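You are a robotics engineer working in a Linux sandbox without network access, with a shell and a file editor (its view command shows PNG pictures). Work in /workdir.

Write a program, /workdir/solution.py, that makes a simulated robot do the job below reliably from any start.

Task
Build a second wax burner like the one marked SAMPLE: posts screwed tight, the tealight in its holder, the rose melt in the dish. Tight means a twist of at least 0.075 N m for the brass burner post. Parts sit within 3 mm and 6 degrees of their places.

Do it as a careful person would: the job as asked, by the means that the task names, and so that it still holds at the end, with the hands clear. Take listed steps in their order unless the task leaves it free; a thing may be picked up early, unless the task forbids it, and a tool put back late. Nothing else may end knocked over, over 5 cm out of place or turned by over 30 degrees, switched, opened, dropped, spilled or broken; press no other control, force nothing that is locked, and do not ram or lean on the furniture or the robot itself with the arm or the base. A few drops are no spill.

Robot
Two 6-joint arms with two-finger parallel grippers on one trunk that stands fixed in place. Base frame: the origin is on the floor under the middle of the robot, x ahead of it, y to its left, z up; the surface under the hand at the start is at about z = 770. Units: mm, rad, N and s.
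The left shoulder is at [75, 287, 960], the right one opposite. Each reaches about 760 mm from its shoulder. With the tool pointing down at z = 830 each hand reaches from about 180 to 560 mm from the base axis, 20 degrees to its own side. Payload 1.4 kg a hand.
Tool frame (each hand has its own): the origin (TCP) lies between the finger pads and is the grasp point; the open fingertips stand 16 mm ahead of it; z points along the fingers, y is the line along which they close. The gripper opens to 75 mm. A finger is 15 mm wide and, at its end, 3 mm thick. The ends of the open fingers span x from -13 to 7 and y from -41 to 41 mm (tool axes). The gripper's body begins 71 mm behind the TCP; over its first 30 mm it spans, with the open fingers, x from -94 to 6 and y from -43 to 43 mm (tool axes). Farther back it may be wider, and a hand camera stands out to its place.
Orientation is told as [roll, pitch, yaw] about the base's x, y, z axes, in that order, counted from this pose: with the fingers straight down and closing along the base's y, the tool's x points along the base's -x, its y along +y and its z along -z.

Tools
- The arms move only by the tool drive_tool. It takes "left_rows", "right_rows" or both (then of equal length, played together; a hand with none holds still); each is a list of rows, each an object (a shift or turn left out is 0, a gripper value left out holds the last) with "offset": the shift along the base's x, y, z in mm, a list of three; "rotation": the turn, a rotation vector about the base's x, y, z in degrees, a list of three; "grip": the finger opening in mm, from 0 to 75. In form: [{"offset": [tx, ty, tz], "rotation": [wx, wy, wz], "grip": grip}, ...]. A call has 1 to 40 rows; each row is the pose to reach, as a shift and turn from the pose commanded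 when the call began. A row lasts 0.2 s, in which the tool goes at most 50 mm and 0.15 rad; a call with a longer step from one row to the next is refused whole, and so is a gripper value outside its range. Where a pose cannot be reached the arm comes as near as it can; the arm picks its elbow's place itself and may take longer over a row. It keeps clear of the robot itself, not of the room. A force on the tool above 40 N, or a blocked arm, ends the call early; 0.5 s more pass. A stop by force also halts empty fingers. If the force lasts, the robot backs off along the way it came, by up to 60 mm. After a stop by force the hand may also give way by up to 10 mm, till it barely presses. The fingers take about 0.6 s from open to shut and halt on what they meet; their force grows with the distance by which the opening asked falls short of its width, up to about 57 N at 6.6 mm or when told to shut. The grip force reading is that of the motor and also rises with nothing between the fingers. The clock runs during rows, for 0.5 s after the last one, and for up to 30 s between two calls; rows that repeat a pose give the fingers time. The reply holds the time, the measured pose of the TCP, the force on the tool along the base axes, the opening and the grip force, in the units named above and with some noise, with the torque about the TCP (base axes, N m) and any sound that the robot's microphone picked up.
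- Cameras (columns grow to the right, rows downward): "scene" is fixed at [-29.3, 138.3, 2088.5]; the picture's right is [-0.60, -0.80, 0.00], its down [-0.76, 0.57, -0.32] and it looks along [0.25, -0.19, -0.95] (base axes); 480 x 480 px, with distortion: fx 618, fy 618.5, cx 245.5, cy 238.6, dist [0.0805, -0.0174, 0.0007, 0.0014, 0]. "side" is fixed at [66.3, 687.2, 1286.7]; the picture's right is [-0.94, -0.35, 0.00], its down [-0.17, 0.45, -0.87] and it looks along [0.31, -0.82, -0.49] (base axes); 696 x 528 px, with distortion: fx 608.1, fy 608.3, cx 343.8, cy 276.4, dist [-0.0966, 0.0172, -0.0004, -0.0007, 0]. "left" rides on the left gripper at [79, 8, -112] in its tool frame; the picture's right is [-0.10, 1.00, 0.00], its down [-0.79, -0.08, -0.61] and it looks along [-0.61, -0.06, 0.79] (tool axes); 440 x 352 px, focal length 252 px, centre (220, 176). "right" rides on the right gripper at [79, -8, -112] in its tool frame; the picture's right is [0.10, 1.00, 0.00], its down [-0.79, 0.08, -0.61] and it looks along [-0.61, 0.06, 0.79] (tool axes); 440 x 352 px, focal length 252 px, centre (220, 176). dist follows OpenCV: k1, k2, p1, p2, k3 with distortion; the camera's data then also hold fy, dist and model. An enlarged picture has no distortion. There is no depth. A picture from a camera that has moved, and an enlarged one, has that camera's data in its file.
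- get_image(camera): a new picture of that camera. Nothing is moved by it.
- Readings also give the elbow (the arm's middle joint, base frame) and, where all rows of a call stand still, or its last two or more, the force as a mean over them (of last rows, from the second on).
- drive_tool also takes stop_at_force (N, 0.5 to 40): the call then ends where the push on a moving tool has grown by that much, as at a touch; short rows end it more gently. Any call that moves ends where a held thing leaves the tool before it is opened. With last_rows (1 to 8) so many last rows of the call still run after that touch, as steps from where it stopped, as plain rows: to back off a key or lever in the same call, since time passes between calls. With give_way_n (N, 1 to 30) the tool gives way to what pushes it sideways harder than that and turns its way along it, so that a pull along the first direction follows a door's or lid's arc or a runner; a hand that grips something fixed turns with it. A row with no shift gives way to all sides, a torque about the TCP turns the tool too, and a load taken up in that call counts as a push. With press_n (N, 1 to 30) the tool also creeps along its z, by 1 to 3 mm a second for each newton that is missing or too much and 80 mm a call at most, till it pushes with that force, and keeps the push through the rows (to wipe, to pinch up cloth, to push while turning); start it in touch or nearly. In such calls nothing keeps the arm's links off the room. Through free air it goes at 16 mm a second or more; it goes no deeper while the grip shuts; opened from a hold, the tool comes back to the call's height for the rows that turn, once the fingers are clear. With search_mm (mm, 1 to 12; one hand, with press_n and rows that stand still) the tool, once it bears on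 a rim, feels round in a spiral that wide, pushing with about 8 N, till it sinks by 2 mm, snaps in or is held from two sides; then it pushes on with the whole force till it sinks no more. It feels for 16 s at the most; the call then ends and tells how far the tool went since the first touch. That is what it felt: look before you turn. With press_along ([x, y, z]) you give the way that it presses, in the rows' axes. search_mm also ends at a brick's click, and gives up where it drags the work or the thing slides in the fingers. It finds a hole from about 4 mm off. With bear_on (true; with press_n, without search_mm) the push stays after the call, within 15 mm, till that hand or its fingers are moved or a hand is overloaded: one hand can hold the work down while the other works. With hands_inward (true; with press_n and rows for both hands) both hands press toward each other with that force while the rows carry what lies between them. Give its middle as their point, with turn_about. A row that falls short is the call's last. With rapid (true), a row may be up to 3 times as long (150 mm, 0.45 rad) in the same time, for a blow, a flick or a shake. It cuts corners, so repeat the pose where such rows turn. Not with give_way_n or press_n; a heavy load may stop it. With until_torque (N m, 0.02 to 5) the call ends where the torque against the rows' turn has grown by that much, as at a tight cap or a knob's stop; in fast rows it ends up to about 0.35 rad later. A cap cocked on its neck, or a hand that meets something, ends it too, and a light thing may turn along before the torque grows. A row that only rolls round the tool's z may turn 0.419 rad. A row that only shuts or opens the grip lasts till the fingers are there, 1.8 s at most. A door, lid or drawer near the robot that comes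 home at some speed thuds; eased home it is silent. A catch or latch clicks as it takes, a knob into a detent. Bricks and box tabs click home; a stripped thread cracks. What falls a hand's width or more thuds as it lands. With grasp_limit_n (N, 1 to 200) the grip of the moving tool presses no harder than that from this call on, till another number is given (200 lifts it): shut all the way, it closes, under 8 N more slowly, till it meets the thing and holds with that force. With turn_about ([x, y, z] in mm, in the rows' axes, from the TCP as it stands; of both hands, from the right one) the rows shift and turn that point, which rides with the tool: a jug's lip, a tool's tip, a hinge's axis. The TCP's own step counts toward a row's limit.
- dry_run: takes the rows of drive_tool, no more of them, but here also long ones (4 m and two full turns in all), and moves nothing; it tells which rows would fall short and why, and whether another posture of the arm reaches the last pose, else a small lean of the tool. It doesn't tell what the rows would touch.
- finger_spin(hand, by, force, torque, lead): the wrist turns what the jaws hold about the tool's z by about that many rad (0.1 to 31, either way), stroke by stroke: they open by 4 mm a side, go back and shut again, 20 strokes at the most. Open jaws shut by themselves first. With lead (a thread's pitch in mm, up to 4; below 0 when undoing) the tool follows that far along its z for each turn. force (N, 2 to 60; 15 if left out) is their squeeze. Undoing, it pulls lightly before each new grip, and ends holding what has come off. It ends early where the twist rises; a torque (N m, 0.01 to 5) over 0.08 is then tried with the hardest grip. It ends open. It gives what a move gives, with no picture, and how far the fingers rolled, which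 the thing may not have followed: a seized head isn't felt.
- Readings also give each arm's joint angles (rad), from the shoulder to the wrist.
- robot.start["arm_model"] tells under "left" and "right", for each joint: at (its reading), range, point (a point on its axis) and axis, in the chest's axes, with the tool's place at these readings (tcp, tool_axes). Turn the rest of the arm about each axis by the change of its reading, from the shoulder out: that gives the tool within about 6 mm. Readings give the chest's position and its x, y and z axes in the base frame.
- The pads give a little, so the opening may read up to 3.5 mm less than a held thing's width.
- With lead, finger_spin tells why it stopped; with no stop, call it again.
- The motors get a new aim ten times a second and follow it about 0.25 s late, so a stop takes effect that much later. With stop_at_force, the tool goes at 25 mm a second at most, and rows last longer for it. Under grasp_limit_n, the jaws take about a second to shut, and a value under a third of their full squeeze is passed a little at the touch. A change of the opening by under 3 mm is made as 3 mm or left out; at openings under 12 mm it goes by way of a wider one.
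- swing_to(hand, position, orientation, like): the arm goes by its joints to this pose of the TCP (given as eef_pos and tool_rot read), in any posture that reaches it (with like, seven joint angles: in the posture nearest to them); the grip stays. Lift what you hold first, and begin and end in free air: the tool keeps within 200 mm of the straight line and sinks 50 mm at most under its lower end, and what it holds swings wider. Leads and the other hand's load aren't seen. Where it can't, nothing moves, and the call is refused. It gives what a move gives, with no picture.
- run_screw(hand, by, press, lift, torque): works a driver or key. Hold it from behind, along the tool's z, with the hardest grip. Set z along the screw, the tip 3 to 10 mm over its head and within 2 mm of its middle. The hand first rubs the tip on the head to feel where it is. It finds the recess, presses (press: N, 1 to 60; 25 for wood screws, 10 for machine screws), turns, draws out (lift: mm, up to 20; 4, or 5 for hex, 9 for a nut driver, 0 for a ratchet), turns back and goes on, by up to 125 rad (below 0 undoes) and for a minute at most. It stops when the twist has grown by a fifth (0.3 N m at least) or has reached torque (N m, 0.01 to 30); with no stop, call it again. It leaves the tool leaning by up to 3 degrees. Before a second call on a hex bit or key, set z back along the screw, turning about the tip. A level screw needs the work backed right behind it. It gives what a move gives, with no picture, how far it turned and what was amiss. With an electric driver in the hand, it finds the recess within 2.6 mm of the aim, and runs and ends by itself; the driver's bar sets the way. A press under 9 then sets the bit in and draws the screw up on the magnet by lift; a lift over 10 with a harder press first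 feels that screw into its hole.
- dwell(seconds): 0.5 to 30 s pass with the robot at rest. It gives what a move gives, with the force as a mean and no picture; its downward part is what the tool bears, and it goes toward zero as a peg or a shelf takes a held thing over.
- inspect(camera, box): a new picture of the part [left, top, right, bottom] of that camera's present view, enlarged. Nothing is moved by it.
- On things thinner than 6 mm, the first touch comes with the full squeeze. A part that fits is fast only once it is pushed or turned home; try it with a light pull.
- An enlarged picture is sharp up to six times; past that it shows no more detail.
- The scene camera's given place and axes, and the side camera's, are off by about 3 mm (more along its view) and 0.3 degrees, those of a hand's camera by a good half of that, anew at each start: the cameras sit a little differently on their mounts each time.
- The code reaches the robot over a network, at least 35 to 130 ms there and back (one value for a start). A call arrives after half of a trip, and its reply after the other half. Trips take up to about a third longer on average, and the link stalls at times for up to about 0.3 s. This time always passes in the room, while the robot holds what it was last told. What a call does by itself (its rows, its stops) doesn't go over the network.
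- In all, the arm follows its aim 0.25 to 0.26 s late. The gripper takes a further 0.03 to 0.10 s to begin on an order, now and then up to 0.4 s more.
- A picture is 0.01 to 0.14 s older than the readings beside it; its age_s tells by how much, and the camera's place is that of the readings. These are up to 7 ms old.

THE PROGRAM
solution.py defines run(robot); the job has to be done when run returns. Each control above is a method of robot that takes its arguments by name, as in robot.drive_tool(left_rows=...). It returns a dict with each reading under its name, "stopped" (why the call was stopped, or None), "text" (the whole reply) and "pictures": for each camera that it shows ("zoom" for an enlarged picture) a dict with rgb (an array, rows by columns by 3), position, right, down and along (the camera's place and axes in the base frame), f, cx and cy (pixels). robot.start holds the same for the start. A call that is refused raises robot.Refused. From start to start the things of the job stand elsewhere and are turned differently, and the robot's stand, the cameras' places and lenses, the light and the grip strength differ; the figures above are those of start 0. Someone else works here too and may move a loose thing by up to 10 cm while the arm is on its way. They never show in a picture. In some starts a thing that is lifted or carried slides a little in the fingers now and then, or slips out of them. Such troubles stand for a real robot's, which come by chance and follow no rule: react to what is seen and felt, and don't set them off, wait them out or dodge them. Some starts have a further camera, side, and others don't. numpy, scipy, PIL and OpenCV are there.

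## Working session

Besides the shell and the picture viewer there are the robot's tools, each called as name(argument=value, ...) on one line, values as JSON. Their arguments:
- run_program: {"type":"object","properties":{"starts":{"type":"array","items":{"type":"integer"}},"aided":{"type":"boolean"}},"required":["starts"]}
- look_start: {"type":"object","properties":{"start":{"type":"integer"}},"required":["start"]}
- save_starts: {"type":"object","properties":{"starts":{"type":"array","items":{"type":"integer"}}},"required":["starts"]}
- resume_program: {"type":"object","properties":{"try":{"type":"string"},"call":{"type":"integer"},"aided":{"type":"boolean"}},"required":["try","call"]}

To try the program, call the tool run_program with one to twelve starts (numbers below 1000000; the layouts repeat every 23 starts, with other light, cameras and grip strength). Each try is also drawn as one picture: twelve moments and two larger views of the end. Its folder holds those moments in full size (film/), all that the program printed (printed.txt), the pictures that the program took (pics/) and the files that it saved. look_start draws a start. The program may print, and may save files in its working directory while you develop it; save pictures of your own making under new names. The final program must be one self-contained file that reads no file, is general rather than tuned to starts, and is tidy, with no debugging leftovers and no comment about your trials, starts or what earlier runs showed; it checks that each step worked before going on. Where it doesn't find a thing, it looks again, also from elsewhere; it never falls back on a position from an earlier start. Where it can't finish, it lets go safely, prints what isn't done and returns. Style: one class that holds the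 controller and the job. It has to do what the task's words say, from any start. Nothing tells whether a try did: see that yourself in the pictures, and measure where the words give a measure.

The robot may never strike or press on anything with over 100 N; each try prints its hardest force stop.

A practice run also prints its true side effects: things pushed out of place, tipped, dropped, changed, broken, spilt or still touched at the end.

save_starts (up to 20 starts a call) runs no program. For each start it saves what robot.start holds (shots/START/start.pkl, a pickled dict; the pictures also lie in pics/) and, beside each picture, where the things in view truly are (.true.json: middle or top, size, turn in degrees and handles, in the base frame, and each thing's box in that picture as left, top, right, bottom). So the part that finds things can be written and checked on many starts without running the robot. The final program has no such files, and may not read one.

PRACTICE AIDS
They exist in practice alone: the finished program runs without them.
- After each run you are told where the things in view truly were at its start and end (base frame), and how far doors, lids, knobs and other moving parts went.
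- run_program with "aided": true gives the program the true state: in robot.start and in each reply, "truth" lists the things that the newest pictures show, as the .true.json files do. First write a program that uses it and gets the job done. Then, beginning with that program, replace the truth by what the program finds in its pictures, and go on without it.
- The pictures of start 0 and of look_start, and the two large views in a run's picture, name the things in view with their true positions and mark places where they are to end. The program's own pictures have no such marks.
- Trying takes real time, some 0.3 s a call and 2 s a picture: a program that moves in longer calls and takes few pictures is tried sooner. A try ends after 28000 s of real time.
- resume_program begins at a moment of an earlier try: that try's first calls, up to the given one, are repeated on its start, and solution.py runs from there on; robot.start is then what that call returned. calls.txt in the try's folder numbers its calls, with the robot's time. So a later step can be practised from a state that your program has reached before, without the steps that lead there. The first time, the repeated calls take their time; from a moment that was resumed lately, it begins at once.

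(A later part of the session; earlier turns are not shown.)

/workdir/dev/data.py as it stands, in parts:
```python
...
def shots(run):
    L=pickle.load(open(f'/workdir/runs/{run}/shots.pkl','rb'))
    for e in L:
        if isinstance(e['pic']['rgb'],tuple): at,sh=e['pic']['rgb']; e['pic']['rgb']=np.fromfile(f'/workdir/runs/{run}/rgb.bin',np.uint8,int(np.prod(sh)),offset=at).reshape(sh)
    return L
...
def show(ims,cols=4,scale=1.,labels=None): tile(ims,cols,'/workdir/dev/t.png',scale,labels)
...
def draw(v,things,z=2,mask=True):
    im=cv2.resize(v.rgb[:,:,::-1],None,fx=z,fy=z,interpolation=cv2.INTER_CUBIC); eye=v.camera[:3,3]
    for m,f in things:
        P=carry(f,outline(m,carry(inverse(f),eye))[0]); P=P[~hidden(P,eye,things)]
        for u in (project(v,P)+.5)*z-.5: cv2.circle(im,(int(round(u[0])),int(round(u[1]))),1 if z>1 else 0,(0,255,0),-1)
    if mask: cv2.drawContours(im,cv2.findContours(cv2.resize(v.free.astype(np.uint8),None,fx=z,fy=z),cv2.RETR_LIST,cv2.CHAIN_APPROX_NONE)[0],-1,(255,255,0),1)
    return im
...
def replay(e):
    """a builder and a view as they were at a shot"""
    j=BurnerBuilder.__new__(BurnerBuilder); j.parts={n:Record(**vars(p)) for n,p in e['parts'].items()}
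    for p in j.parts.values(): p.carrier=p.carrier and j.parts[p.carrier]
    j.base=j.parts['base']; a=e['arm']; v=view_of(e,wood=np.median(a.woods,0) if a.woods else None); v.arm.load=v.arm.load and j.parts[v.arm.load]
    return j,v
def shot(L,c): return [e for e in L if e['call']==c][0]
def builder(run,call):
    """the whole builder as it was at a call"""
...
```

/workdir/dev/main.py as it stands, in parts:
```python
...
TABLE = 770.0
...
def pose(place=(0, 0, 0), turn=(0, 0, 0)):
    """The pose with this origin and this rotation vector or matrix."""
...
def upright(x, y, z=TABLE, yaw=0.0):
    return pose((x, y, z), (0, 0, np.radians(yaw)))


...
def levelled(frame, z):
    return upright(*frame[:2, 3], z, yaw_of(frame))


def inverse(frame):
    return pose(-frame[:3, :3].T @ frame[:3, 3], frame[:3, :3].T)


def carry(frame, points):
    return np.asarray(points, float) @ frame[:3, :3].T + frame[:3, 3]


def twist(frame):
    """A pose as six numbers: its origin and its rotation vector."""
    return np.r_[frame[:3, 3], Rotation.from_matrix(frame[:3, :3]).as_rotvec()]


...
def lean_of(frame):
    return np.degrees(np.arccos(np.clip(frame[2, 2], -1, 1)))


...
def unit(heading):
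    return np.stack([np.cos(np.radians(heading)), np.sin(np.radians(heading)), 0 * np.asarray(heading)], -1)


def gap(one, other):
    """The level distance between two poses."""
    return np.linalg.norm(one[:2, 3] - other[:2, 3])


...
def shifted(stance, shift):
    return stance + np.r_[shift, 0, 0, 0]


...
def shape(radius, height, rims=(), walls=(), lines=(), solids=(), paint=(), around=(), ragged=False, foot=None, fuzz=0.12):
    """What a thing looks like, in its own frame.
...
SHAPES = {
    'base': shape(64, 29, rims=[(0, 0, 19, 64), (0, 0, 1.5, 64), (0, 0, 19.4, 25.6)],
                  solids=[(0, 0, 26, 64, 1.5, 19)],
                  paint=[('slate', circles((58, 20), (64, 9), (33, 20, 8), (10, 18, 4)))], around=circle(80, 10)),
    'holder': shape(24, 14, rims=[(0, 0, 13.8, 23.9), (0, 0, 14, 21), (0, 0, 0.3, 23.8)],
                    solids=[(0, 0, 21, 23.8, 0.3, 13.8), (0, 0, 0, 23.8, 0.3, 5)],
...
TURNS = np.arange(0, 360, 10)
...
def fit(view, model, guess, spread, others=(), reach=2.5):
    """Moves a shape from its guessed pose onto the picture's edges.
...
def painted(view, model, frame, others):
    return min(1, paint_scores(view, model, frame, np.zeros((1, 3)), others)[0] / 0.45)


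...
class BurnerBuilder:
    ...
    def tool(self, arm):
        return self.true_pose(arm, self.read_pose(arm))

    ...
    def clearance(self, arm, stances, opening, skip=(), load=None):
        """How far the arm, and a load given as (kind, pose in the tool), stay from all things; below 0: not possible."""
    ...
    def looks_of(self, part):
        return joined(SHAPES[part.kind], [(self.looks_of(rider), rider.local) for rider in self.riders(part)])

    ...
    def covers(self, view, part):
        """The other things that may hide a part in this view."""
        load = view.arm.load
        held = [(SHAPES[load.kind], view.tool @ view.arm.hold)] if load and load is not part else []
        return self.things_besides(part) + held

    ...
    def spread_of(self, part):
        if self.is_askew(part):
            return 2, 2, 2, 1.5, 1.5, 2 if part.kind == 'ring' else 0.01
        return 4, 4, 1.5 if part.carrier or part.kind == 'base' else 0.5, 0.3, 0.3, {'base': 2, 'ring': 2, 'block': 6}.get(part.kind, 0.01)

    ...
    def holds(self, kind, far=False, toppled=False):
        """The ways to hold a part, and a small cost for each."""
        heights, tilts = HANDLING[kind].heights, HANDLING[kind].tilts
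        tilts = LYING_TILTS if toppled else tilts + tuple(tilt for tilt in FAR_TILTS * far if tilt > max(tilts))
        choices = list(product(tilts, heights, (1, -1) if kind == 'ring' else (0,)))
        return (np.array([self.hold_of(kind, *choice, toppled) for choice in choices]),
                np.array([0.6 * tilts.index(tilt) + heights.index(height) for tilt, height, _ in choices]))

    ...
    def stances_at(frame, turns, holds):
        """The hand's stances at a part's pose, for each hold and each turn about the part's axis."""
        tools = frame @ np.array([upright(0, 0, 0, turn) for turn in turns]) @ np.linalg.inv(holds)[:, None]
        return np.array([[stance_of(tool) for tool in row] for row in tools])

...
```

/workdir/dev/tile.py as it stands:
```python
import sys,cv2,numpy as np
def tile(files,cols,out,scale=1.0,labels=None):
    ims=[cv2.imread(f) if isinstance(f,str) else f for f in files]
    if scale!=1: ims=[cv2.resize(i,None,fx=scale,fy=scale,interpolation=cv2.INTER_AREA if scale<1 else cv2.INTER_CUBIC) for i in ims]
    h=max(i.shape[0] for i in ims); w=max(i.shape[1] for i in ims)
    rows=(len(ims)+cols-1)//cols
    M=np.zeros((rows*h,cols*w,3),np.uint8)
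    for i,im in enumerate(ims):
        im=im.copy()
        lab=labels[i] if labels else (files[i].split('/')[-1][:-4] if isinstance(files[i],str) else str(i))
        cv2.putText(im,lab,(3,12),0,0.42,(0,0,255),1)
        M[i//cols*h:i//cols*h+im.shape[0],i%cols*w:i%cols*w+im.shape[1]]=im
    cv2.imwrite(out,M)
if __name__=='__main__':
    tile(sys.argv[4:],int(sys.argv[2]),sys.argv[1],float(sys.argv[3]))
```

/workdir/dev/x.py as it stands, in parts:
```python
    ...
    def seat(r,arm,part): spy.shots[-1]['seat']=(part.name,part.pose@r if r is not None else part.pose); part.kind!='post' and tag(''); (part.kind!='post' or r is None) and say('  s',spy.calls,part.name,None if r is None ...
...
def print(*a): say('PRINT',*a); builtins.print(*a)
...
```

```bash
cd /workdir; dev/lg runs/050_start1115 | sed 's/array//g' | awk '/install holder/{p=1} /mount_post/{p=0} p' | cut -c1-170 | head -90
```

```text
185 301s install holder
185 301s pick holder seat:base
 . 189 l holder Mz 0.01 0.87 0.87 1.00 [-1.9 0.2 -0.1] 0.0
 ~ 190 z806 [ 0.2 -0.1 0.5] [-3.9, 3.8, -1]
 . 191 l holder Mz -0.02 0.76 0.86 1.00 [-1.7 0.3 -0.2] 0.0
 ~ 192 z791 [ 0.3 0.1 -0.4] [-4.7, 3.5, 0.6]
 plan left [555. -94. 790. -50. 40. 0.] [-22. 27. 38.] 27 
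 clasp 193 holder 46.6
 h 197 holder [ 7.3 0. 18.6] ax [-0.64 0. -0.77] m0.87 lean 0.4 [-0.7 2.2 0.4] open 46.6
197 323s put left seat:base
 ~ 200 z845 [0.6 0.5 0.6] [-0.9, 0, 1.4]
 . 201 l base Mz 0.03 0.80 0.80 0.80 [0.4 1.6 0.9] 18.2
 h 202 holder [ 7.3 -0. 18.6] ax [-0.65 -0. -0.76] m0.95 lean 0.3 [-1. 3. -0.4] open 46.6
 ~ 204 z845 [-0.5 -0.4 -0.4] [-0.5, 1, -0.1]
 ~ 205 z818 [ 0.7 -0.3 1.2] [1, -1.7, 1.5]
 . 206 l base Mz 0.05 0.84 0.84 0.74 [0.9 1.6 0.6] 18.2
 h 207 holder [16.5 0.1 29.5] ax [-0.67 -0. -0.75] m0.91 lean 1.6 [ -0.8 3.2 -14.6] open 46.6
 ~ 210 z832 [0.3 0.2 0.7] [1, -1.2, -1.6]
 ~ 213 z829 [-0.2 0.3 -0.5] [0.6, 0.8, 0.3]
 . 215 l base Mz -0.02 0.82 0.82 0.64 [-0.4 0.9 1.3] 18.1
 press 215 miss [-11.2 14.8] off [-0.1 1.5 -8.4] m0.41 true [ 0. 2. 799.]
 ~ 218 z830 [0.3 0.3 0.8] [1.3, -0.6, -1.1]
 . 220 l base Mz -0.07 0.89 0.89 0.75 [-0.5 0.7 1.3] 18.1
 press 220 miss [-5. 3.5] off [-0.8 -1.5 -3.1] m0.38 true [ -1. -2. 805.]
 ~ 223 z830 [ 0.5 -0.1 1.2] [1, -1.3, -0.8]
 . 225 l base Mz 0.01 0.86 0.86 0.76 [-0.1 1.1 0.9] 18.2
 press 225 miss [-2.3 2.6] off [ 1.1 -1.5 -2.5] m0.36 true [ 1. -2. 805.]
 ~ 227 z829 [0. 0.2 0.6] [0.3, 0.4, -0.5]
 . 229 l base Mz 0.03 0.76 0.76 0.81 [-0.3 1.1 1.1] 18.1
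 press 229 miss [ 1.9 -2.5] off [ 4.1 -5.1 -1.6] m0.36 true [ 5. -5. 806.]
 ~ 231 z830 [-0.1 -0.2 -0.3] [0.5, 0, -1.2]
 . 233 l base Mz 0.0 0.76 0.76 0.79 [-0.3 1. 1.1] 18.1
 press 233 miss [ 0.9 -2.1] off [ 4.4 -6.2 -2.6] m0.37 true [ 5. -7. 805.]
 ~ 237 z830 [0.3 0.7 1.1] [-1.5, 1.8, -0.8]
 . 239 l base Mz -0.03 0.74 0.74 0.81 [-0.2 0.9 1.2] 18.1
 press 239 miss [ 2.2 -1. ] off [ 6.9 -6.5 -3.4] m0.38 true [ 7. -7. 804.]
 ~ 243 z830 [0.6 0.1 1.2] [0.5, 0.8, -0.9]
 . 245 l base Mz -0.02 0.75 0.75 0.81 [-0.4 1. 1.1] 18.2
 press 245 miss [ 6. -7.4] off [ 8.7 -10.6 -2. ] m0.32 true [ 9. -11. 806.]
 ~ 248 z830 [-0.3 -0.2 0.2] [-0.4, -0.7, -1.5]
 . 250 l base Mz 0.01 0.79 0.79 0.81 [-0.2 1.2 1.1] 18.1
 press 250 miss [ 3.6 -5.6] off [ 6.7 -9.4 -2.3] m0.34 true [ 7. -9. 805.]
 lower 250 False [ 6.2 -7.8 -2.7] drop 0.0 [0.2, -0.3, -0.4]
251 !!! put Trouble(the holder does not go into its place)
251 442s install holder
251 442s put left seat:base
 ~ 253 z860 [-0.2 -0.4 0.3] [2.2, -1.4, -0.1]
 . 254 l base Mz -0.01 0.80 0.80 0.63 [ 0.3 -0.6 1.1] 18.0
255 !!! measure_hold Trouble(the holder does not show in the fingers)
255 446s install holder
255 446s put left seat:[519.9 -33.07]
 ~ 261 z833 [-0.5 0.2 -2.1] [-2.1, 0.8, -0.7]
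262 !!! measure_hold Trouble(the holder does not show in the fingers)
262 458s let_go left
274 473s search 
 . 279 l holder Mz -0.01 0.89 0.89 1.00 [-1.1 1.7 0.2] -0.0
 . 281 l holder Mz -0.02 0.84 0.84 1.00 [-2.2 -0.7 0.1] -0.0
281 482s install holder
281 482s pick holder seat:base
 . 285 r holder Mz 0.02 0.78 0.78 1.00 [-0.3 -0.8 -0.2] -0.0
 ~ 287 z807 [-0.1 -0.3 0.1] [-1.3, -0.9, -0.6]
 . 288 r holder Mz 0.0 0.79 0.79 1.00 [ 0.6 -1.7 -0.2] -0.0
 ~ 292 z792 [-0.3 -0.2 -0.2] [-7.1, -4.1, -0.6]
 plan right [519. -37. 792. 20. 20. 0.] [-33. -12. 38.] 30 
 clasp 293 holder 47.0
 h 297 holder [ 6.3 -0. 21.7] ax [-0.36 -0. -0.93] m0.79 lean 1.3 [ 1.1 -1.2 0.9] open 47.0
297 508s put right seat:base
 ~ 299 z849 [-0.2 0.2 0.9] [1.2, 1.5, -0.1]
 . 300 r base Mz -0.02 0.77 0.77 0.63 [0.4 1.5 0.8] 18.1
 h 301 holder [ 6.4 -0. 21.7] ax [-0.35 -0. -0.94] m0.83 lean 0.4 [-0. 0.6 0.5] open 46.8
 ~ 303 z849 [0.4 0. 0.2] [-1.8, -0.9, -0.7]
 ~ 305 z822 [-0.2 0.5 0.9] [0.4, 0.3, 1]
 . 306 r base Mz 0.02 0.86 0.86 0.76 [0.7 1.8 0.2] 18.1
 h 307 holder [ 6.4 -0. 21.6] ax [-0.35 0. -0.94] m0.87 lean 0.4 [ 0.2 -0.1 0.3] open 46.8
 ~ 309 z821 [ 0.3 0.5 -0.3] [1.1, 1, 0.1]
 ~ 311 z818 [-0.5 -0.4 -0.2] [-0.3, -0.2, -0.7]
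 . 313 r base Mz -0.01 0.84 0.84 0.83 [0.9 1.2 0. ] 18.1
 press 313 miss [4.2 6.4] off [1. 2.8 4.1] m0.79 true [ 2. 4. 797.]
 ~ 317 z818 [0.7 0.5 0.3] [1.5, 0, -0.4]
 . 319 r base Mz -0.01 0.88 0.88 0.86 [ 1. 1.3 -0.1] 18.0
 press 319 miss [4. 3.6] off [1.1 0.5 3.6] m0.79 true [ 2. 1. 796.]
 ~ 323 z818 [1.1 1.1 0.8] [1, 0.8, -1.4]
 . 325 r base Mz -0.02 0.87 0.87 0.88 [1. 1.5 0.2] 18.0
 press 325 miss [0.5 0.9] off [-0.1 0.1 0.8] m0.68 true [ 0. 1. 794.]
 lower 325 True [-0.5 -1.3 0.5] drop 0.0 [-0.5, 0.3, 0.6]
 ~ 329 z812 [0.3 1.3 1.1] [-0.4, -1, -0.4]
 . 331 r base Mz -0.04 0.76 0.76 0.89 [1.2 0.8 0.9] 18.0
 s 332 holder (([-0. , 0.4, 0. ]), 0.4) [1.1 0.2 0.5]
 sits holder True
```

```bash
cd /workdir/dev; cat pk2.py; PYTHONPATH=.:$PYTHONPATH python3 pk2.py 050_start1115:202,207,255 050_start1116:95 050_start1117:91,94; cd ..; dev/lg runs/050_start1116 | sed 's/array//g' | awk '/draw_base/{p=1} /mount_post/{p=0} p' | cut -c1-170 | head -24;  dev/lg runs/050_start1117 | sed 's/array//g' | awk '/draw_base/{p=1} /mount_post/{p=0} p' | cut -c1-170 | head -24
```

```text
from data import *
ims=[]; lab=[]
for a in sys.argv[1:]:
    run,cs=a.split(':'); L=shots(run)
    for c in map(int,cs.split(',')):
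        e=shot(L,c); j,v=replay(e); tag=e['tag']; s=e.get('seen'); things=[]
        if 'things' in e: things=[(SHAPES[k],f) for k,f in e['things']]
        elif tag.startswith('held'): things=[(SHAPES[tag[5:]],v.tool@e['guess'])]
        elif tag: things=[(j.looks_of(j.parts[tag]) if tag in j.parts else SHAPES[tag],s.pose if s else e['guess'])]
        if 'seat' in e: things.append((SHAPES[e['seat'][0].split()[0]],e['seat'][1]))
        ims.append(cv2.resize(draw(v,things,1),(440,352))); lab.append(f"{run[-3:]} {c} {tag} {'%.2f'%s.score if s else ''}")
show(ims,min(3,len(ims)),1.,lab)
78 127s draw_base_forward
78 127s set_aside holder 
78 127s pick holder seat:[301.55 216.09]
 . 81 l holder Mz -0.04 0.81 0.81 1.00 [ 2. -0.4 0.5] -0.0
 ~ 82 z812 [-0.5 -1. 0.6] [-2.6, 4.6, 1.5]
 . 83 l holder Mz -0.09 0.77 0.77 1.00 [ 1.6 -0.2 0.6] -0.0
 ~ 87 z793 [-0.1 0.1 -1. ] [0, 0.8, 2.3]
 plan left [298. 15. 792. -20. 20. -0.] [ 0. 0. 48.] 31 
 clasp 88 holder 46.6
 h 92 holder [ 5. -0.1 19.6] ax [-0.35 -0. -0.94] m0.65 lean 0.5 [2.6 0.9 1.8] open 46.6
92 146s put left seat:[301.55 216.09]
 ~ 94 z820 [0.7 0.2 1.5] [0.2, -0.6, -0.7]
95 !!! measure_hold Trouble(the holder does not show in the fingers)
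95 152s let_go left
104 163s search 
 . 109 l holder Mz -0.02 0.81 0.81 1.00 [-2.5 0.1 -0.1] 0.0
 . 111 l holder Mz 0.05 0.80 0.80 1.00 [ 0.8 -1.1 0.2] 0.0
111 175s draw_base_forward
 . 115 r base Mz -0.01 0.79 0.79 0.63 [0.3 1.4 1.1] -0.5
 ~ 117 z828 [-0. 0.9 -0.5] [-1.8, -1.8, -0.3]
 . 118 r base Mz 0.04 0.78 0.78 0.75 [0.7 1. 0.6] -0.4
 ~ 119 z809 [-0.2 0.4 -0.5] [3.4, 3.9, -0.1]
 plan right [381. 62. 808. 50. 30. -0.] [ 0. 0. 48.] 49 
 clasp 120 stud 4.9
80 129s draw_base_forward
80 129s set_aside ring 
80 129s pick ring seat:[ 648.21 -345.57]
 . 83 r ring Mz 0.06 0.78 0.78 0.87 [ 0.8 -0.6 0.2] -34.1
 ~ 84 z809 [-0.3 -0.4 -0.3] [-6.7, 0.9, 2.1]
 . 85 r ring Mz -0.05 0.79 0.79 0.95 [ 0.7 -0.8 -0.5] -34.1
 ~ 86 z789 [ 0.3 -0. -0.8] [-1.1, 0.7, 0.7]
 plan right [ 583. -259. 788. 6. 30. 0.] [ 0. 0. 48.] 27 
 clasp 87 ring 32.6
 h 91 ring [ 3.1 43.2 17.7] ax [-0.51 -0. -0.86] m0.73 lean 0.7 [-0.2 -1.4 0.1] open 32.6
91 143s put right seat:[ 648.21 -345.57]
91 !!! put Trouble(the ring cannot be put down as it is held)
91 143s draw_base_forward
91 143s put right seat:[ 648.21 -351.07]
 ~ 93 z901 [ 1.1 -0. 0. ] [-4, -2.4, 1.2]
94 !!! measure_hold Trouble(the ring does not show in the fingers)
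94 153s let_go right
105 166s search 
 . 110 l ring Mz 0.02 0.82 0.82 1.00 [-3.4 1.4 -0.6] -26.3
 . 114 r ring Mz 0.01 0.80 0.80 1.00 [1.4 2.1 0. ] -25.7
114 187s draw_base_forward
114 187s set_aside dish 
114 187s pick dish seat:[ 633.96 -279.82]
 . 116 r dish Mz 0.05 0.89 0.89 1.00 [-0.7 0.5 0. ] -0.0
```

View /workdir/dev/t.png

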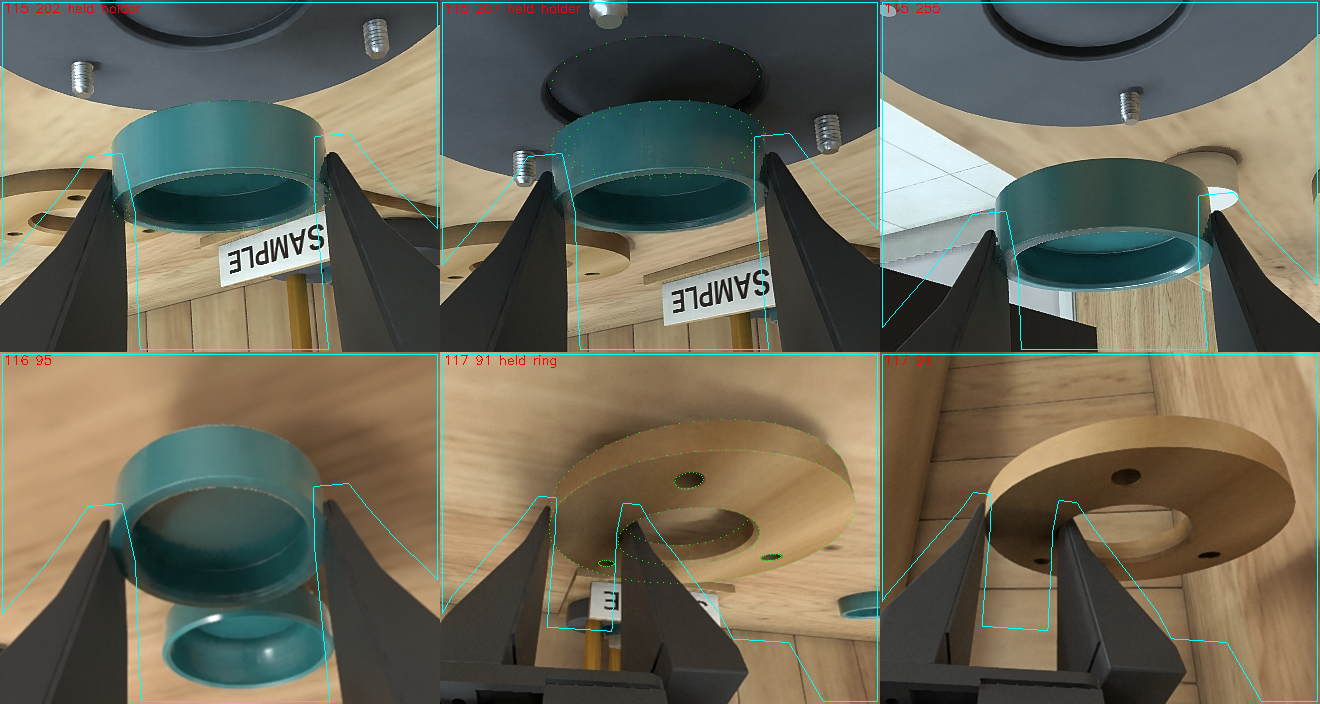

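```bash
cd /workdir/dev; cat > /tmp/h.py <<'E'
from data import *
def test(run,c):
    L=shots(run); e=shot(L,c); j,v=replay(e); arm=v.arm; part=arm.load; model=SHAPES[part.kind]; covers=j.covers(v,part)
    spread={'ring': (2, 2, 2, 2, 2, 2)}.get(part.kind,(0.3,0.7,1.3,0.5,2.5,0.01))
    s=fit(v,model,v.tool@arm.hold,spread,covers,2.5)
    bare=shape(**{**vars(model),'around':()})
    print(run,c,part.name,'match %.2f'%s.match,'painted %.2f'%painted(v,model,s.pose,covers),'bare %.2f'%painted(v,bare,s.pose,covers),'shown %.2f'%s.shown,twist(inverse(v.tool@arm.hold)@s.pose)*[1,1,1,57,57,57], 'tip',carry(inverse(arm.hold),(0,0,16)))
for r,c in (('050_start1115',202),('050_start1115',207),('050_start1116',92),('050_start1116',95),('050_start1117',91),('050_start1117',94)): test(r,c)
j=builder('050_start1117',91); print(j.counter, {n:p.pose[:2,3].round() for n,p in j.parts.items() if p.pose is not None})
arm=j.arms[1]; e=shot(shots('050_start1117'),91); arm.hold=e['guess']; seat=Record(carrier=None,local=upright(648.21,-345.57))
st=j.stances_at(seat.local,np.arange(0,360,5),arm.hold[None])[0]
for rise in (0,15,30):
    c=j.clearance(arm,shifted(st,(0,0,rise)),41.5,{'counter','ring'}); print(rise,c[c>-20].round())
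for h in j.holds('ring',True)[0]:
    st=j.stances_at(seat.local,TURNS,h[None])[0]; c=np.min([j.clearance(arm,shifted(st,(0,0,r)),41.5,{'counter','ring'}) for r in (0,15,30)],0); print('%.0f'%(180-lean_of(h)),h[:3,3],c[c>0].round())
E
PYTHONPATH=.:$PYTHONPATH python3 /tmp/h.py
```

```text
050_start1115 202 holder match 0.95 painted 0.46 bare 1.00 shown 0.75 [ 0.01 -0.04  0.    0.09  0.09 -0.  ] tip [ 3.97 -0.04  6.67]
050_start1115 207 holder match 0.91 painted 0.36 bare 0.89 shown 0.75 [ 0.02 -0.   -0.04 -0.05 -0.14 -0.  ] tip [3.94 0.02 6.68]
050_start1116 92 holder match 0.64 painted 0.93 bare 1.00 shown 0.76 [ 0.07 -0.03  1.21  0.18  0.5  -0.  ] tip [3.7 0.  6.2]
050_start1116 95 holder match 0.68 painted 0.47 bare 1.00 shown 0.74 [-0.06 -0.03  0.01 -0.13  0.48  0.  ] tip [3.4  0.07 5.16]
050_start1117 91 ring match 0.73 painted 1.00 bare 1.00 shown 0.81 [ 2.02  1.06  0.24 -0.12  0.31 -1.77] tip [ 31.22 -30.85   3.31]
050_start1117 94 ring match 0.80 painted 0.02 bare 0.02 shown 0.81 [ 0.07 -0.05  0.02 -0.03  0.06  0.1 ] tip [ 30.15 -31.     3.16]
[[ 405.71 -468.07]
 [ 865.71  461.93]] {'sample': array([ 783., -178.]), 'base': array([547.,  30.]), 'block': array([519., 226.]), 'post 1': array([514., 172.]), 'post 2': array([519., 226.]), 'post 3': array([524., 281.]), 'dish': array([ 462., -149.]), 'holder': array([697.,  19.]), 'tealight': array([ 471., -273.]), 'rose': array([647., 271.])}
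0 [1. 1. 1. 1. 1. 1. 1. 1. 1. 1. 1. 1. 1. 1. 1. 1. 1. 1.]
15 [-0. 22. 35. 33. 33. 33. 35. 39. 41. 42. 42. 41. 38. 34. 32. 30. 23.  5.]
30 [-13.  14.  30.  38.  37.  38.  40.  41.  43.  44.  43.  41.  38.  35.  32.  30.  17.  -5.]
0 [  0.  -43.7  18.7] []
0 [ 0.  43.7 18.7] []
10 [  2.14 -43.7   18.64] []
10 [ 2.14 43.7  18.64] []
20 [  4.27 -43.7   18.48] []
20 [ 4.27 43.7  18.48] []
30 [  5.85 -43.7   18.2 ] [14. 18. 18. 18. 18. 13. 18.]
30 [ 5.85 43.7  18.2 ] [18.  5. 18. 18. 18. 18. 18. 18.]
40 [  6.38 -43.7   17.83] [16. 16. 16. 16. 16.  9.  6. 16. 16. 16.]
40 [ 6.38 43.7  17.83] [16. 16.  6. 16. 16. 16. 16. 16. 16. 16.]
47 [  6.71 -43.7   17.52] [ 9. 16. 16. 16. 16.  7. 16. 16. 12.  9.]
47 [ 6.71 43.7  17.52] [16. 16.  6. 16. 16. 10.  9.  9. 16. 16.]
53 [  6.95 -43.7   17.23] [15. 15. 15. 15.  7. 15. 15. 15.  6.]
53 [ 6.95 43.7  17.23] [15. 13.  6. 15. 15.  5. 15. 15.]
```

```bash
cd /workdir; dev/lg runs/050_start1116 | sed 's/array//g' | awk '/install ring/{p=1} /install dish/{p=0} p' | grep -v '^ ~' | cut -c1-150 | head -70; dev/lg runs/050_start1116 | sed 's/array//g' | grep -B12 -A12 '^366 !!!' | cut -c1-150; dev/lg runs/050_start1106 | sed 's/array//g' | grep -B24 -A14 '^555 !!!' | cut -c1-150
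```

```text
714 1498s install ring
714 1498s pick ring seat:base
 . 717 r ring Mz 0.05 0.72 0.72 0.87 [-0.3 0.8 -0.9] -41.5
 . 719 r ring Mz -0.02 0.79 0.79 0.90 [ 0. 0.3 -1.1] -41.8
 plan right [ 351. -112. 788. 38. 10. 0.] [ 0. 0. 48.] 31 
 clasp 721 ring 32.6
 h 725 ring [ -0.5 -43.1 17.5] ax [-0.17 0.01 -0.98] m0.72 lean 0.4 [-1.3 0.7 -0.3] open 32.6
725 1518s put right seat:base
 . 728 r base Mz 0.01 0.56 0.81 0.28 [0.4 0.9 0.3] -3.7
 h 729 ring [ -0.5 -43.1 17.4] ax [-0.17 0.01 -0.98] m0.73 lean 0.3 [-0.7 1.2 -0.2] open 32.6
 . 733 r base Mz -0.01 None None None
 h 734 ring [ -0.5 -43. 17.4] ax [-0.17 0.01 -0.98] m0.74 lean 0.5 [ 0.1 -0.4 0.3] open 32.6
 . 742 r base Mz 0.0 None None None
 . 743 r base Mz 0.0 None None None
743 !!! press_in Trouble(the base is not where it was)
743 1548s search 
 . 750 l base Mz -0.01 0.71 0.71 0.93 [-1. -1.2 0.5] -3.4
 . 752 l base Mz 0.0 0.66 0.66 0.92 [0.1 0.5 1.2] -3.6
752 1576s install ring
752 1576s put right seat:base
 . 756 r base Mz -0.01 0.54 0.82 0.27 [-0. 1.2 0.4] -3.6
 h 757 ring [ 0.1 -43. 17.8] ax [-0.22 0.01 -0.98] m0.74 lean 2.7 [-1. 1.1 0.3] open 32.4
 . 767 r base Mz 0.0 None None None
 h 768 ring [ 0.1 -43. 17.7] ax [-0.22 0.01 -0.98] m0.75 lean 0.2 [ 0.5 -0.1 0.4] open 32.4
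 . 775 r base Mz 0.03 None None None
 . 776 r base Mz 0.03 None None None
776 !!! press_in Trouble(the base is not where it was)
776 1619s search 
 . 782 l base Mz 0.0 0.70 0.70 0.93 [-0.2 -0.5 0.3] -3.2
 . 784 l base Mz -0.03 0.68 0.68 0.91 [0.2 0.4 1.1] -3.6
784 1645s install ring
784 1645s put right seat:[ 339.55 -365.91]
 h 790 ring [ 0.1 -43.1 17.8] ax [-0.22 0.01 -0.97] m0.84 lean 0.3 [-0.3 -0.1 -0.4] open 32.4
 h 800 ring [ 0.1 -43.1 17.8] ax [-0.22 0.01 -0.97] m0.79 lean 0.1 [-0.8 0.6 0.1] open 32.4
 lower 805 True [-1.2 0.8 0.5] drop 0.0 [-0.2, 0.4, 0.9]
810 1686s pick ring seat:base
 . 813 r ring Mz 0.03 0.81 0.81 0.94 [ 0.3 0.4 -0.6] 40.2
 . 816 r ring Mz -0.01 0.81 0.81 0.95 [ 0.2 0.2 -0.9] 40.1
 . 818 r ring Mz 0.01 0.83 0.83 0.90 [ 0.2 1.3 -0.9] 40.4
 plan right [ 305. -392. 788. -50. 10. 0.] [ 0. 0. 48.] 29 
 clasp 822 ring 32.6
 h 826 ring [ 0.1 43.4 19.6] ax [-0.18 -0. -0.98] m0.67 lean 0.2 [0.3 1. 0. ] open 32.6
826 1708s put right seat:base
 . 832 r base Mz 0.0 0.67 0.77 0.35 [0.2 1.1 0.2] -3.4
 h 833 ring [ 0.2 43.4 19.4] ax [-0.18 0. -0.98] m0.77 lean 0.3 [0.4 1. 0.1] open 32.6
 . 836 r base Mz -0.01 0.46 0.80 0.27 [0.3 1.1 0.9] -3.5
 h 837 ring [ 0.3 43.4 19.5] ax [-0.18 0. -0.98] m0.80 lean 0.3 [-0.6 0.5 1.2] open 32.6
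 . 843 r base Mz 0.01 None None None
 press 843 miss [0.2 0. ] off [ 0.1 -0.1 0.1] m0.80 true [ 0. 1. 881.]
 lower 843 True [-0.4 0.3 0.3] drop 0.0 [2.2, 1.1, 0.6]
 . 848 r base Mz 0.0 0.78 0.78 0.83 [0.4 0.8 0.4] -3.7
 s 849 ring (([0. , 0. , 0.1]), 0.1) [ 0.7 -0.2 -0.5]
 sits ring True
351 697s pick post 2 seat:base
 . 353 l block Mz 0.07 0.60 0.60 0.96 [-0.7 2.2 -1.2] 80.6
 ~ 354 z834 [-0.9 -0.2 1.2] [0, -0.6, 1.5]
 . 355 l block Mz 0.04 0.65 0.65 0.88 [-0.5 1.9 -1.2] 80.4
 ~ 356 z819 [-0.5 0.1 0.2] [-3.1, 0.5, 0.6]
 plan left [581. 191. 819. 10. 50. 0.] [-34. -8. 38.] 26 
 clasp 357 post 13.9
 h 361 post 2 [33.4 0.1 29.2] ax [-0.77 -0.01 -0.64] m0.71 lean 0.8 [ 4.7 3.3 13.7] open 13.9
361 712s put left seat:base
 ~ 364 z869 [ 0.5 -0.8 0.1] [0.7, -0.2, 0.1]
 . 365 l base Mz 0.06 0.70 0.70 0.75 [0.2 1. 0.8] 9.8
 h 366 post 2 [44.9 0. 39.3] ax [-0.76 -0.01 -0.65] m0.78 lean 0.9 [ 3.2 -1.2 -0.9] open 13.7
366 !!! put Trouble(the place for the post 2 has shifted)
366 721s mount_post 
366 721s put left seat:base
 ~ 369 z885 [ 0.5 0.4 -0.9] [1, 0.4, -1]
 . 370 l base Mz -0.01 0.70 0.70 0.73 [-0.2 2. 1. ] 9.7
 h 371 post 2 [44.6 -0.1 39.4] ax [-0.75 -0. -0.66] m0.86 lean 1.0 [ 0.6 -2.9 -0.4] open 13.7
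 ~ 372 z885 [-0. 0.1 0.1] [0.9, 1, -1.3]
 ~ 374 z872 [-0.3 -0. -0.4] [-1, 0.5, -0.2]
 . 375 l base Mz -0.02 0.64 0.64 0.83 [-0.8 1.4 0.8] 9.7
 h 376 post 2 [44.4 -0.2 39.7] ax [-0.74 0. -0.67] m0.78 lean 0.7 [ 0.1 -3.4 -1. ] open 13.7
 ~ 380 z872 [-0. -0.2 -0. ] [-0.4, 1, -1.3]
 stud 381 0.73
 ~ 384 z867 [-0.5 0.7 -0.5] [-0.6, 0, -0.6]
 . 514 l block Mz 0.03 0.86 0.86 0.71 [-0.3 0.2 0. ] 85.9
 ~ 516 z869 [-0. -0.4 -1. ] [0.2, 0.2, 0.5]
 . 517 l block Mz 0.02 0.81 0.81 0.93 [-1. -0.2 -0. ] 86.0
 ~ 518 z838 [0.4 0.3 0.9] [0.5, 0, 2.8]
 plan left [434. 263. 838. -4. 30. 0.] [ 0. 0. 80.] 30 
 clasp 519 post 14.0
 h 523 post 3 [30.9 -0.1 54.4] ax [-0.54 0. -0.84] m0.93 lean 2.5 [ 1.7 -0.6 -0.4] open 14.0
523 1008s put left seat:base
 ~ 527 z889 [-0.6 0.1 0.5] [0.7, -0.9, -0.4]
 . 528 l base Mz 0.03 0.76 0.76 0.66 [0.9 0.4 1.7] -48.2
 h 529 post 3 [31.2 -0.4 53.7] ax [-0.56 0.01 -0.83] m0.85 lean 2.0 [ 3.9 -0.2 0.1] open 14.0
 ~ 531 z888 [-0.3 -0.1 -0.9] [0.6, -0.4, -1.4]
 ~ 533 z875 [ 0.3 0.2 -0.5] [-0.7, -0.4, -1.1]
 . 534 l base Mz -0.02 0.77 0.77 0.69 [2. 1.2 1.3] -48.0
 h 535 post 3 [31.3 -0.5 53.7] ax [-0.57 0.01 -0.82] m0.82 lean 0.7 [5.6 0.2 0.6] open 14.0
 ~ 539 z875 [-0.3 -0.6 -0.6] [1.4, 0.2, -1.5]
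 stud 540 1.00
 ~ 542 z870 [-0. -0.4 1.7] [0.4, 0, -0.9]
 stud 544 0.30 sunk 2.2 aside 0.3 r -5.1 0.0
 stud 546 0.78 sunk -4.6 aside 6.0 r -0.8 5.0
 stud 548 0.61 sunk 0.3 aside 0.5 r -0.6 5.0
 stud 550 0.82 sunk -0.9 aside 1.2 r -0.3 5.0
 stud 552 0.59 sunk 0.4 aside 0.2 r -0.5 5.0
 stud 554 0.64 sunk -0.4 aside 0.3 r 0.2 5.0
555 !!! put Trouble(the post 3 does not go into its place)
555 1084s mount_post 
555 1084s put left seat:base
 ~ 558 z887 [ 0.5 0.3 -2. ] [0.2, -2.8, -0.9]
 . 559 l base Mz 0.0 0.73 0.73 0.71 [3.3 2.3 1.3] -48.3
 h 560 post 3 [33.7 -0.2 56.8] ax [-0.54 0.01 -0.84] m0.80 lean 2.5 [ 4.1 2.6 -3.7] open 14.0
 ~ 562 z892 [-0.5 0.6 -0. ] [-0.3, 2, -2.3]
 ~ 564 z879 [-0. 0.4 1.1] [-1.1, 2.2, -0.9]
 . 565 l base Mz -0.02 0.77 0.77 0.70 [1.9 1.1 1. ] -48.5
 h 566 post 3 [33.7 -0.2 56.7] ax [-0.52 0.01 -0.85] m0.83 lean 0.9 [ 1.7 1.7 -3.8] open 14.0
 ~ 569 z879 [-0.2 -0.5 -1. ] [2.3, -5.9, -1]
 stud 570 0.94
 ~ 573 z874 [ 0.1 -0. 1.9] [-0.8, 1.9, -0.7]
 stud 575 0.98 sunk 1.2 aside 3.1 r -3.0 5.0
 stud 577 0.00 sunk 5.3 aside 0.0 r -5.4 0.0
```

```bash
cd /workdir/dev; cat > /tmp/h.py <<'E'
from data import *
ims=[]
def test(run,c):
    L=shots(run); e=shot(L,c); j,v=replay(e); part=j.base; g=levelled(part.pose,TABLE)
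    s=fit(v,j.looks_of(part),g,j.spread_of(part),j.covers(v,part),4)
    print(run,c,'match %.2f'%s.match,'shown %.2f'%s.shown,twist(inverse(g)@s.pose)*[1,1,1,57,57,57])
    r=[]
    for d in (10,20,40,70):
        for a in range(0,360,45):
            s=fit(v,j.looks_of(part),pose(d*unit(a))@g,j.spread_of(part),j.covers(v,part),4); r.append((round(s.match,2),round(s.shown,2),round(gap(s.pose,g))))
    print(sorted(r)[::-1][:8])
    ims.append(cv2.resize(draw(v,[(j.looks_of(part),g)],1),(440,352)))
for c in (733,742,775,843): test('050_start1116',c)
show(ims,2)
E
PYTHONPATH=.:$PYTHONPATH python3 /tmp/h.py
```

```text
050_start1116 733 match 0.84 shown 0.23 [ 0.52  0.09  0.64 -0.03  0.02 -0.05]
[(np.float32(0.84), np.float64(0.23), 1), (np.float32(0.49), np.float64(0.15), 73), (np.float32(0.28), np.float64(0.19), 18), (np.float32(0.25), np.float64(0.27), 9), (np.float32(0.22), np.float64(0.21), 20), (np.float32(0.18), np.float64(0.23), 41), (np.float32(0.17), np.float64(0.22), 20), (np.float32(0.15), np.float64(0.47), 40)]
050_start1116 742 match 0.86 shown 0.20 [ 0.78 -0.59 -0.08  0.01 -0.01 -0.12]
[(np.float32(0.41), np.float64(0.19), 5), (np.float32(0.38), np.float64(0.14), 74), (np.float32(0.22), np.float64(0.23), 8), (np.float32(0.22), np.float64(0.2), 23), (np.float32(0.2), np.float64(0.27), 20), (np.float32(0.19), np.float64(0.21), 18), (np.float32(0.19), np.float64(0.19), 7), (np.float32(0.15), np.float64(0.2), 20)]
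050_start1116 775 match 0.79 shown 0.20 [-0.35  0.2   0.17 -0.01 -0.03 -0.07]
[(np.float32(0.56), np.float64(0.12), 74), (np.float32(0.42), np.float64(0.19), 6), (np.float32(0.24), np.float64(0.22), 8), (np.float32(0.21), np.float64(0.19), 20), (np.float32(0.21), np.float64(0.18), 18), (np.float32(0.19), np.float64(0.24), 17), (np.float32(0.19), np.float64(0.2), 18), (np.float32(0.18), np.float64(0.31), 19)]
050_start1116 843 match 0.84 shown 0.23 [ 0.16 -0.13  0.18  0.06 -0.02 -0.01]
[(np.float32(0.32), np.float64(0.23), 4), (np.float32(0.19), np.float64(0.27), 9), (np.float32(0.18), np.float64(0.37), 21), (np.float32(0.18), np.float64(0.32), 20), (np.float32(0.17), np.float64(0.37), 71), (np.float32(0.16), np.float64(0.25), 42), (np.float32(0.16), np.float64(0.25), 19), (np.float32(0.14), np.float64(0.33), 41)]
```

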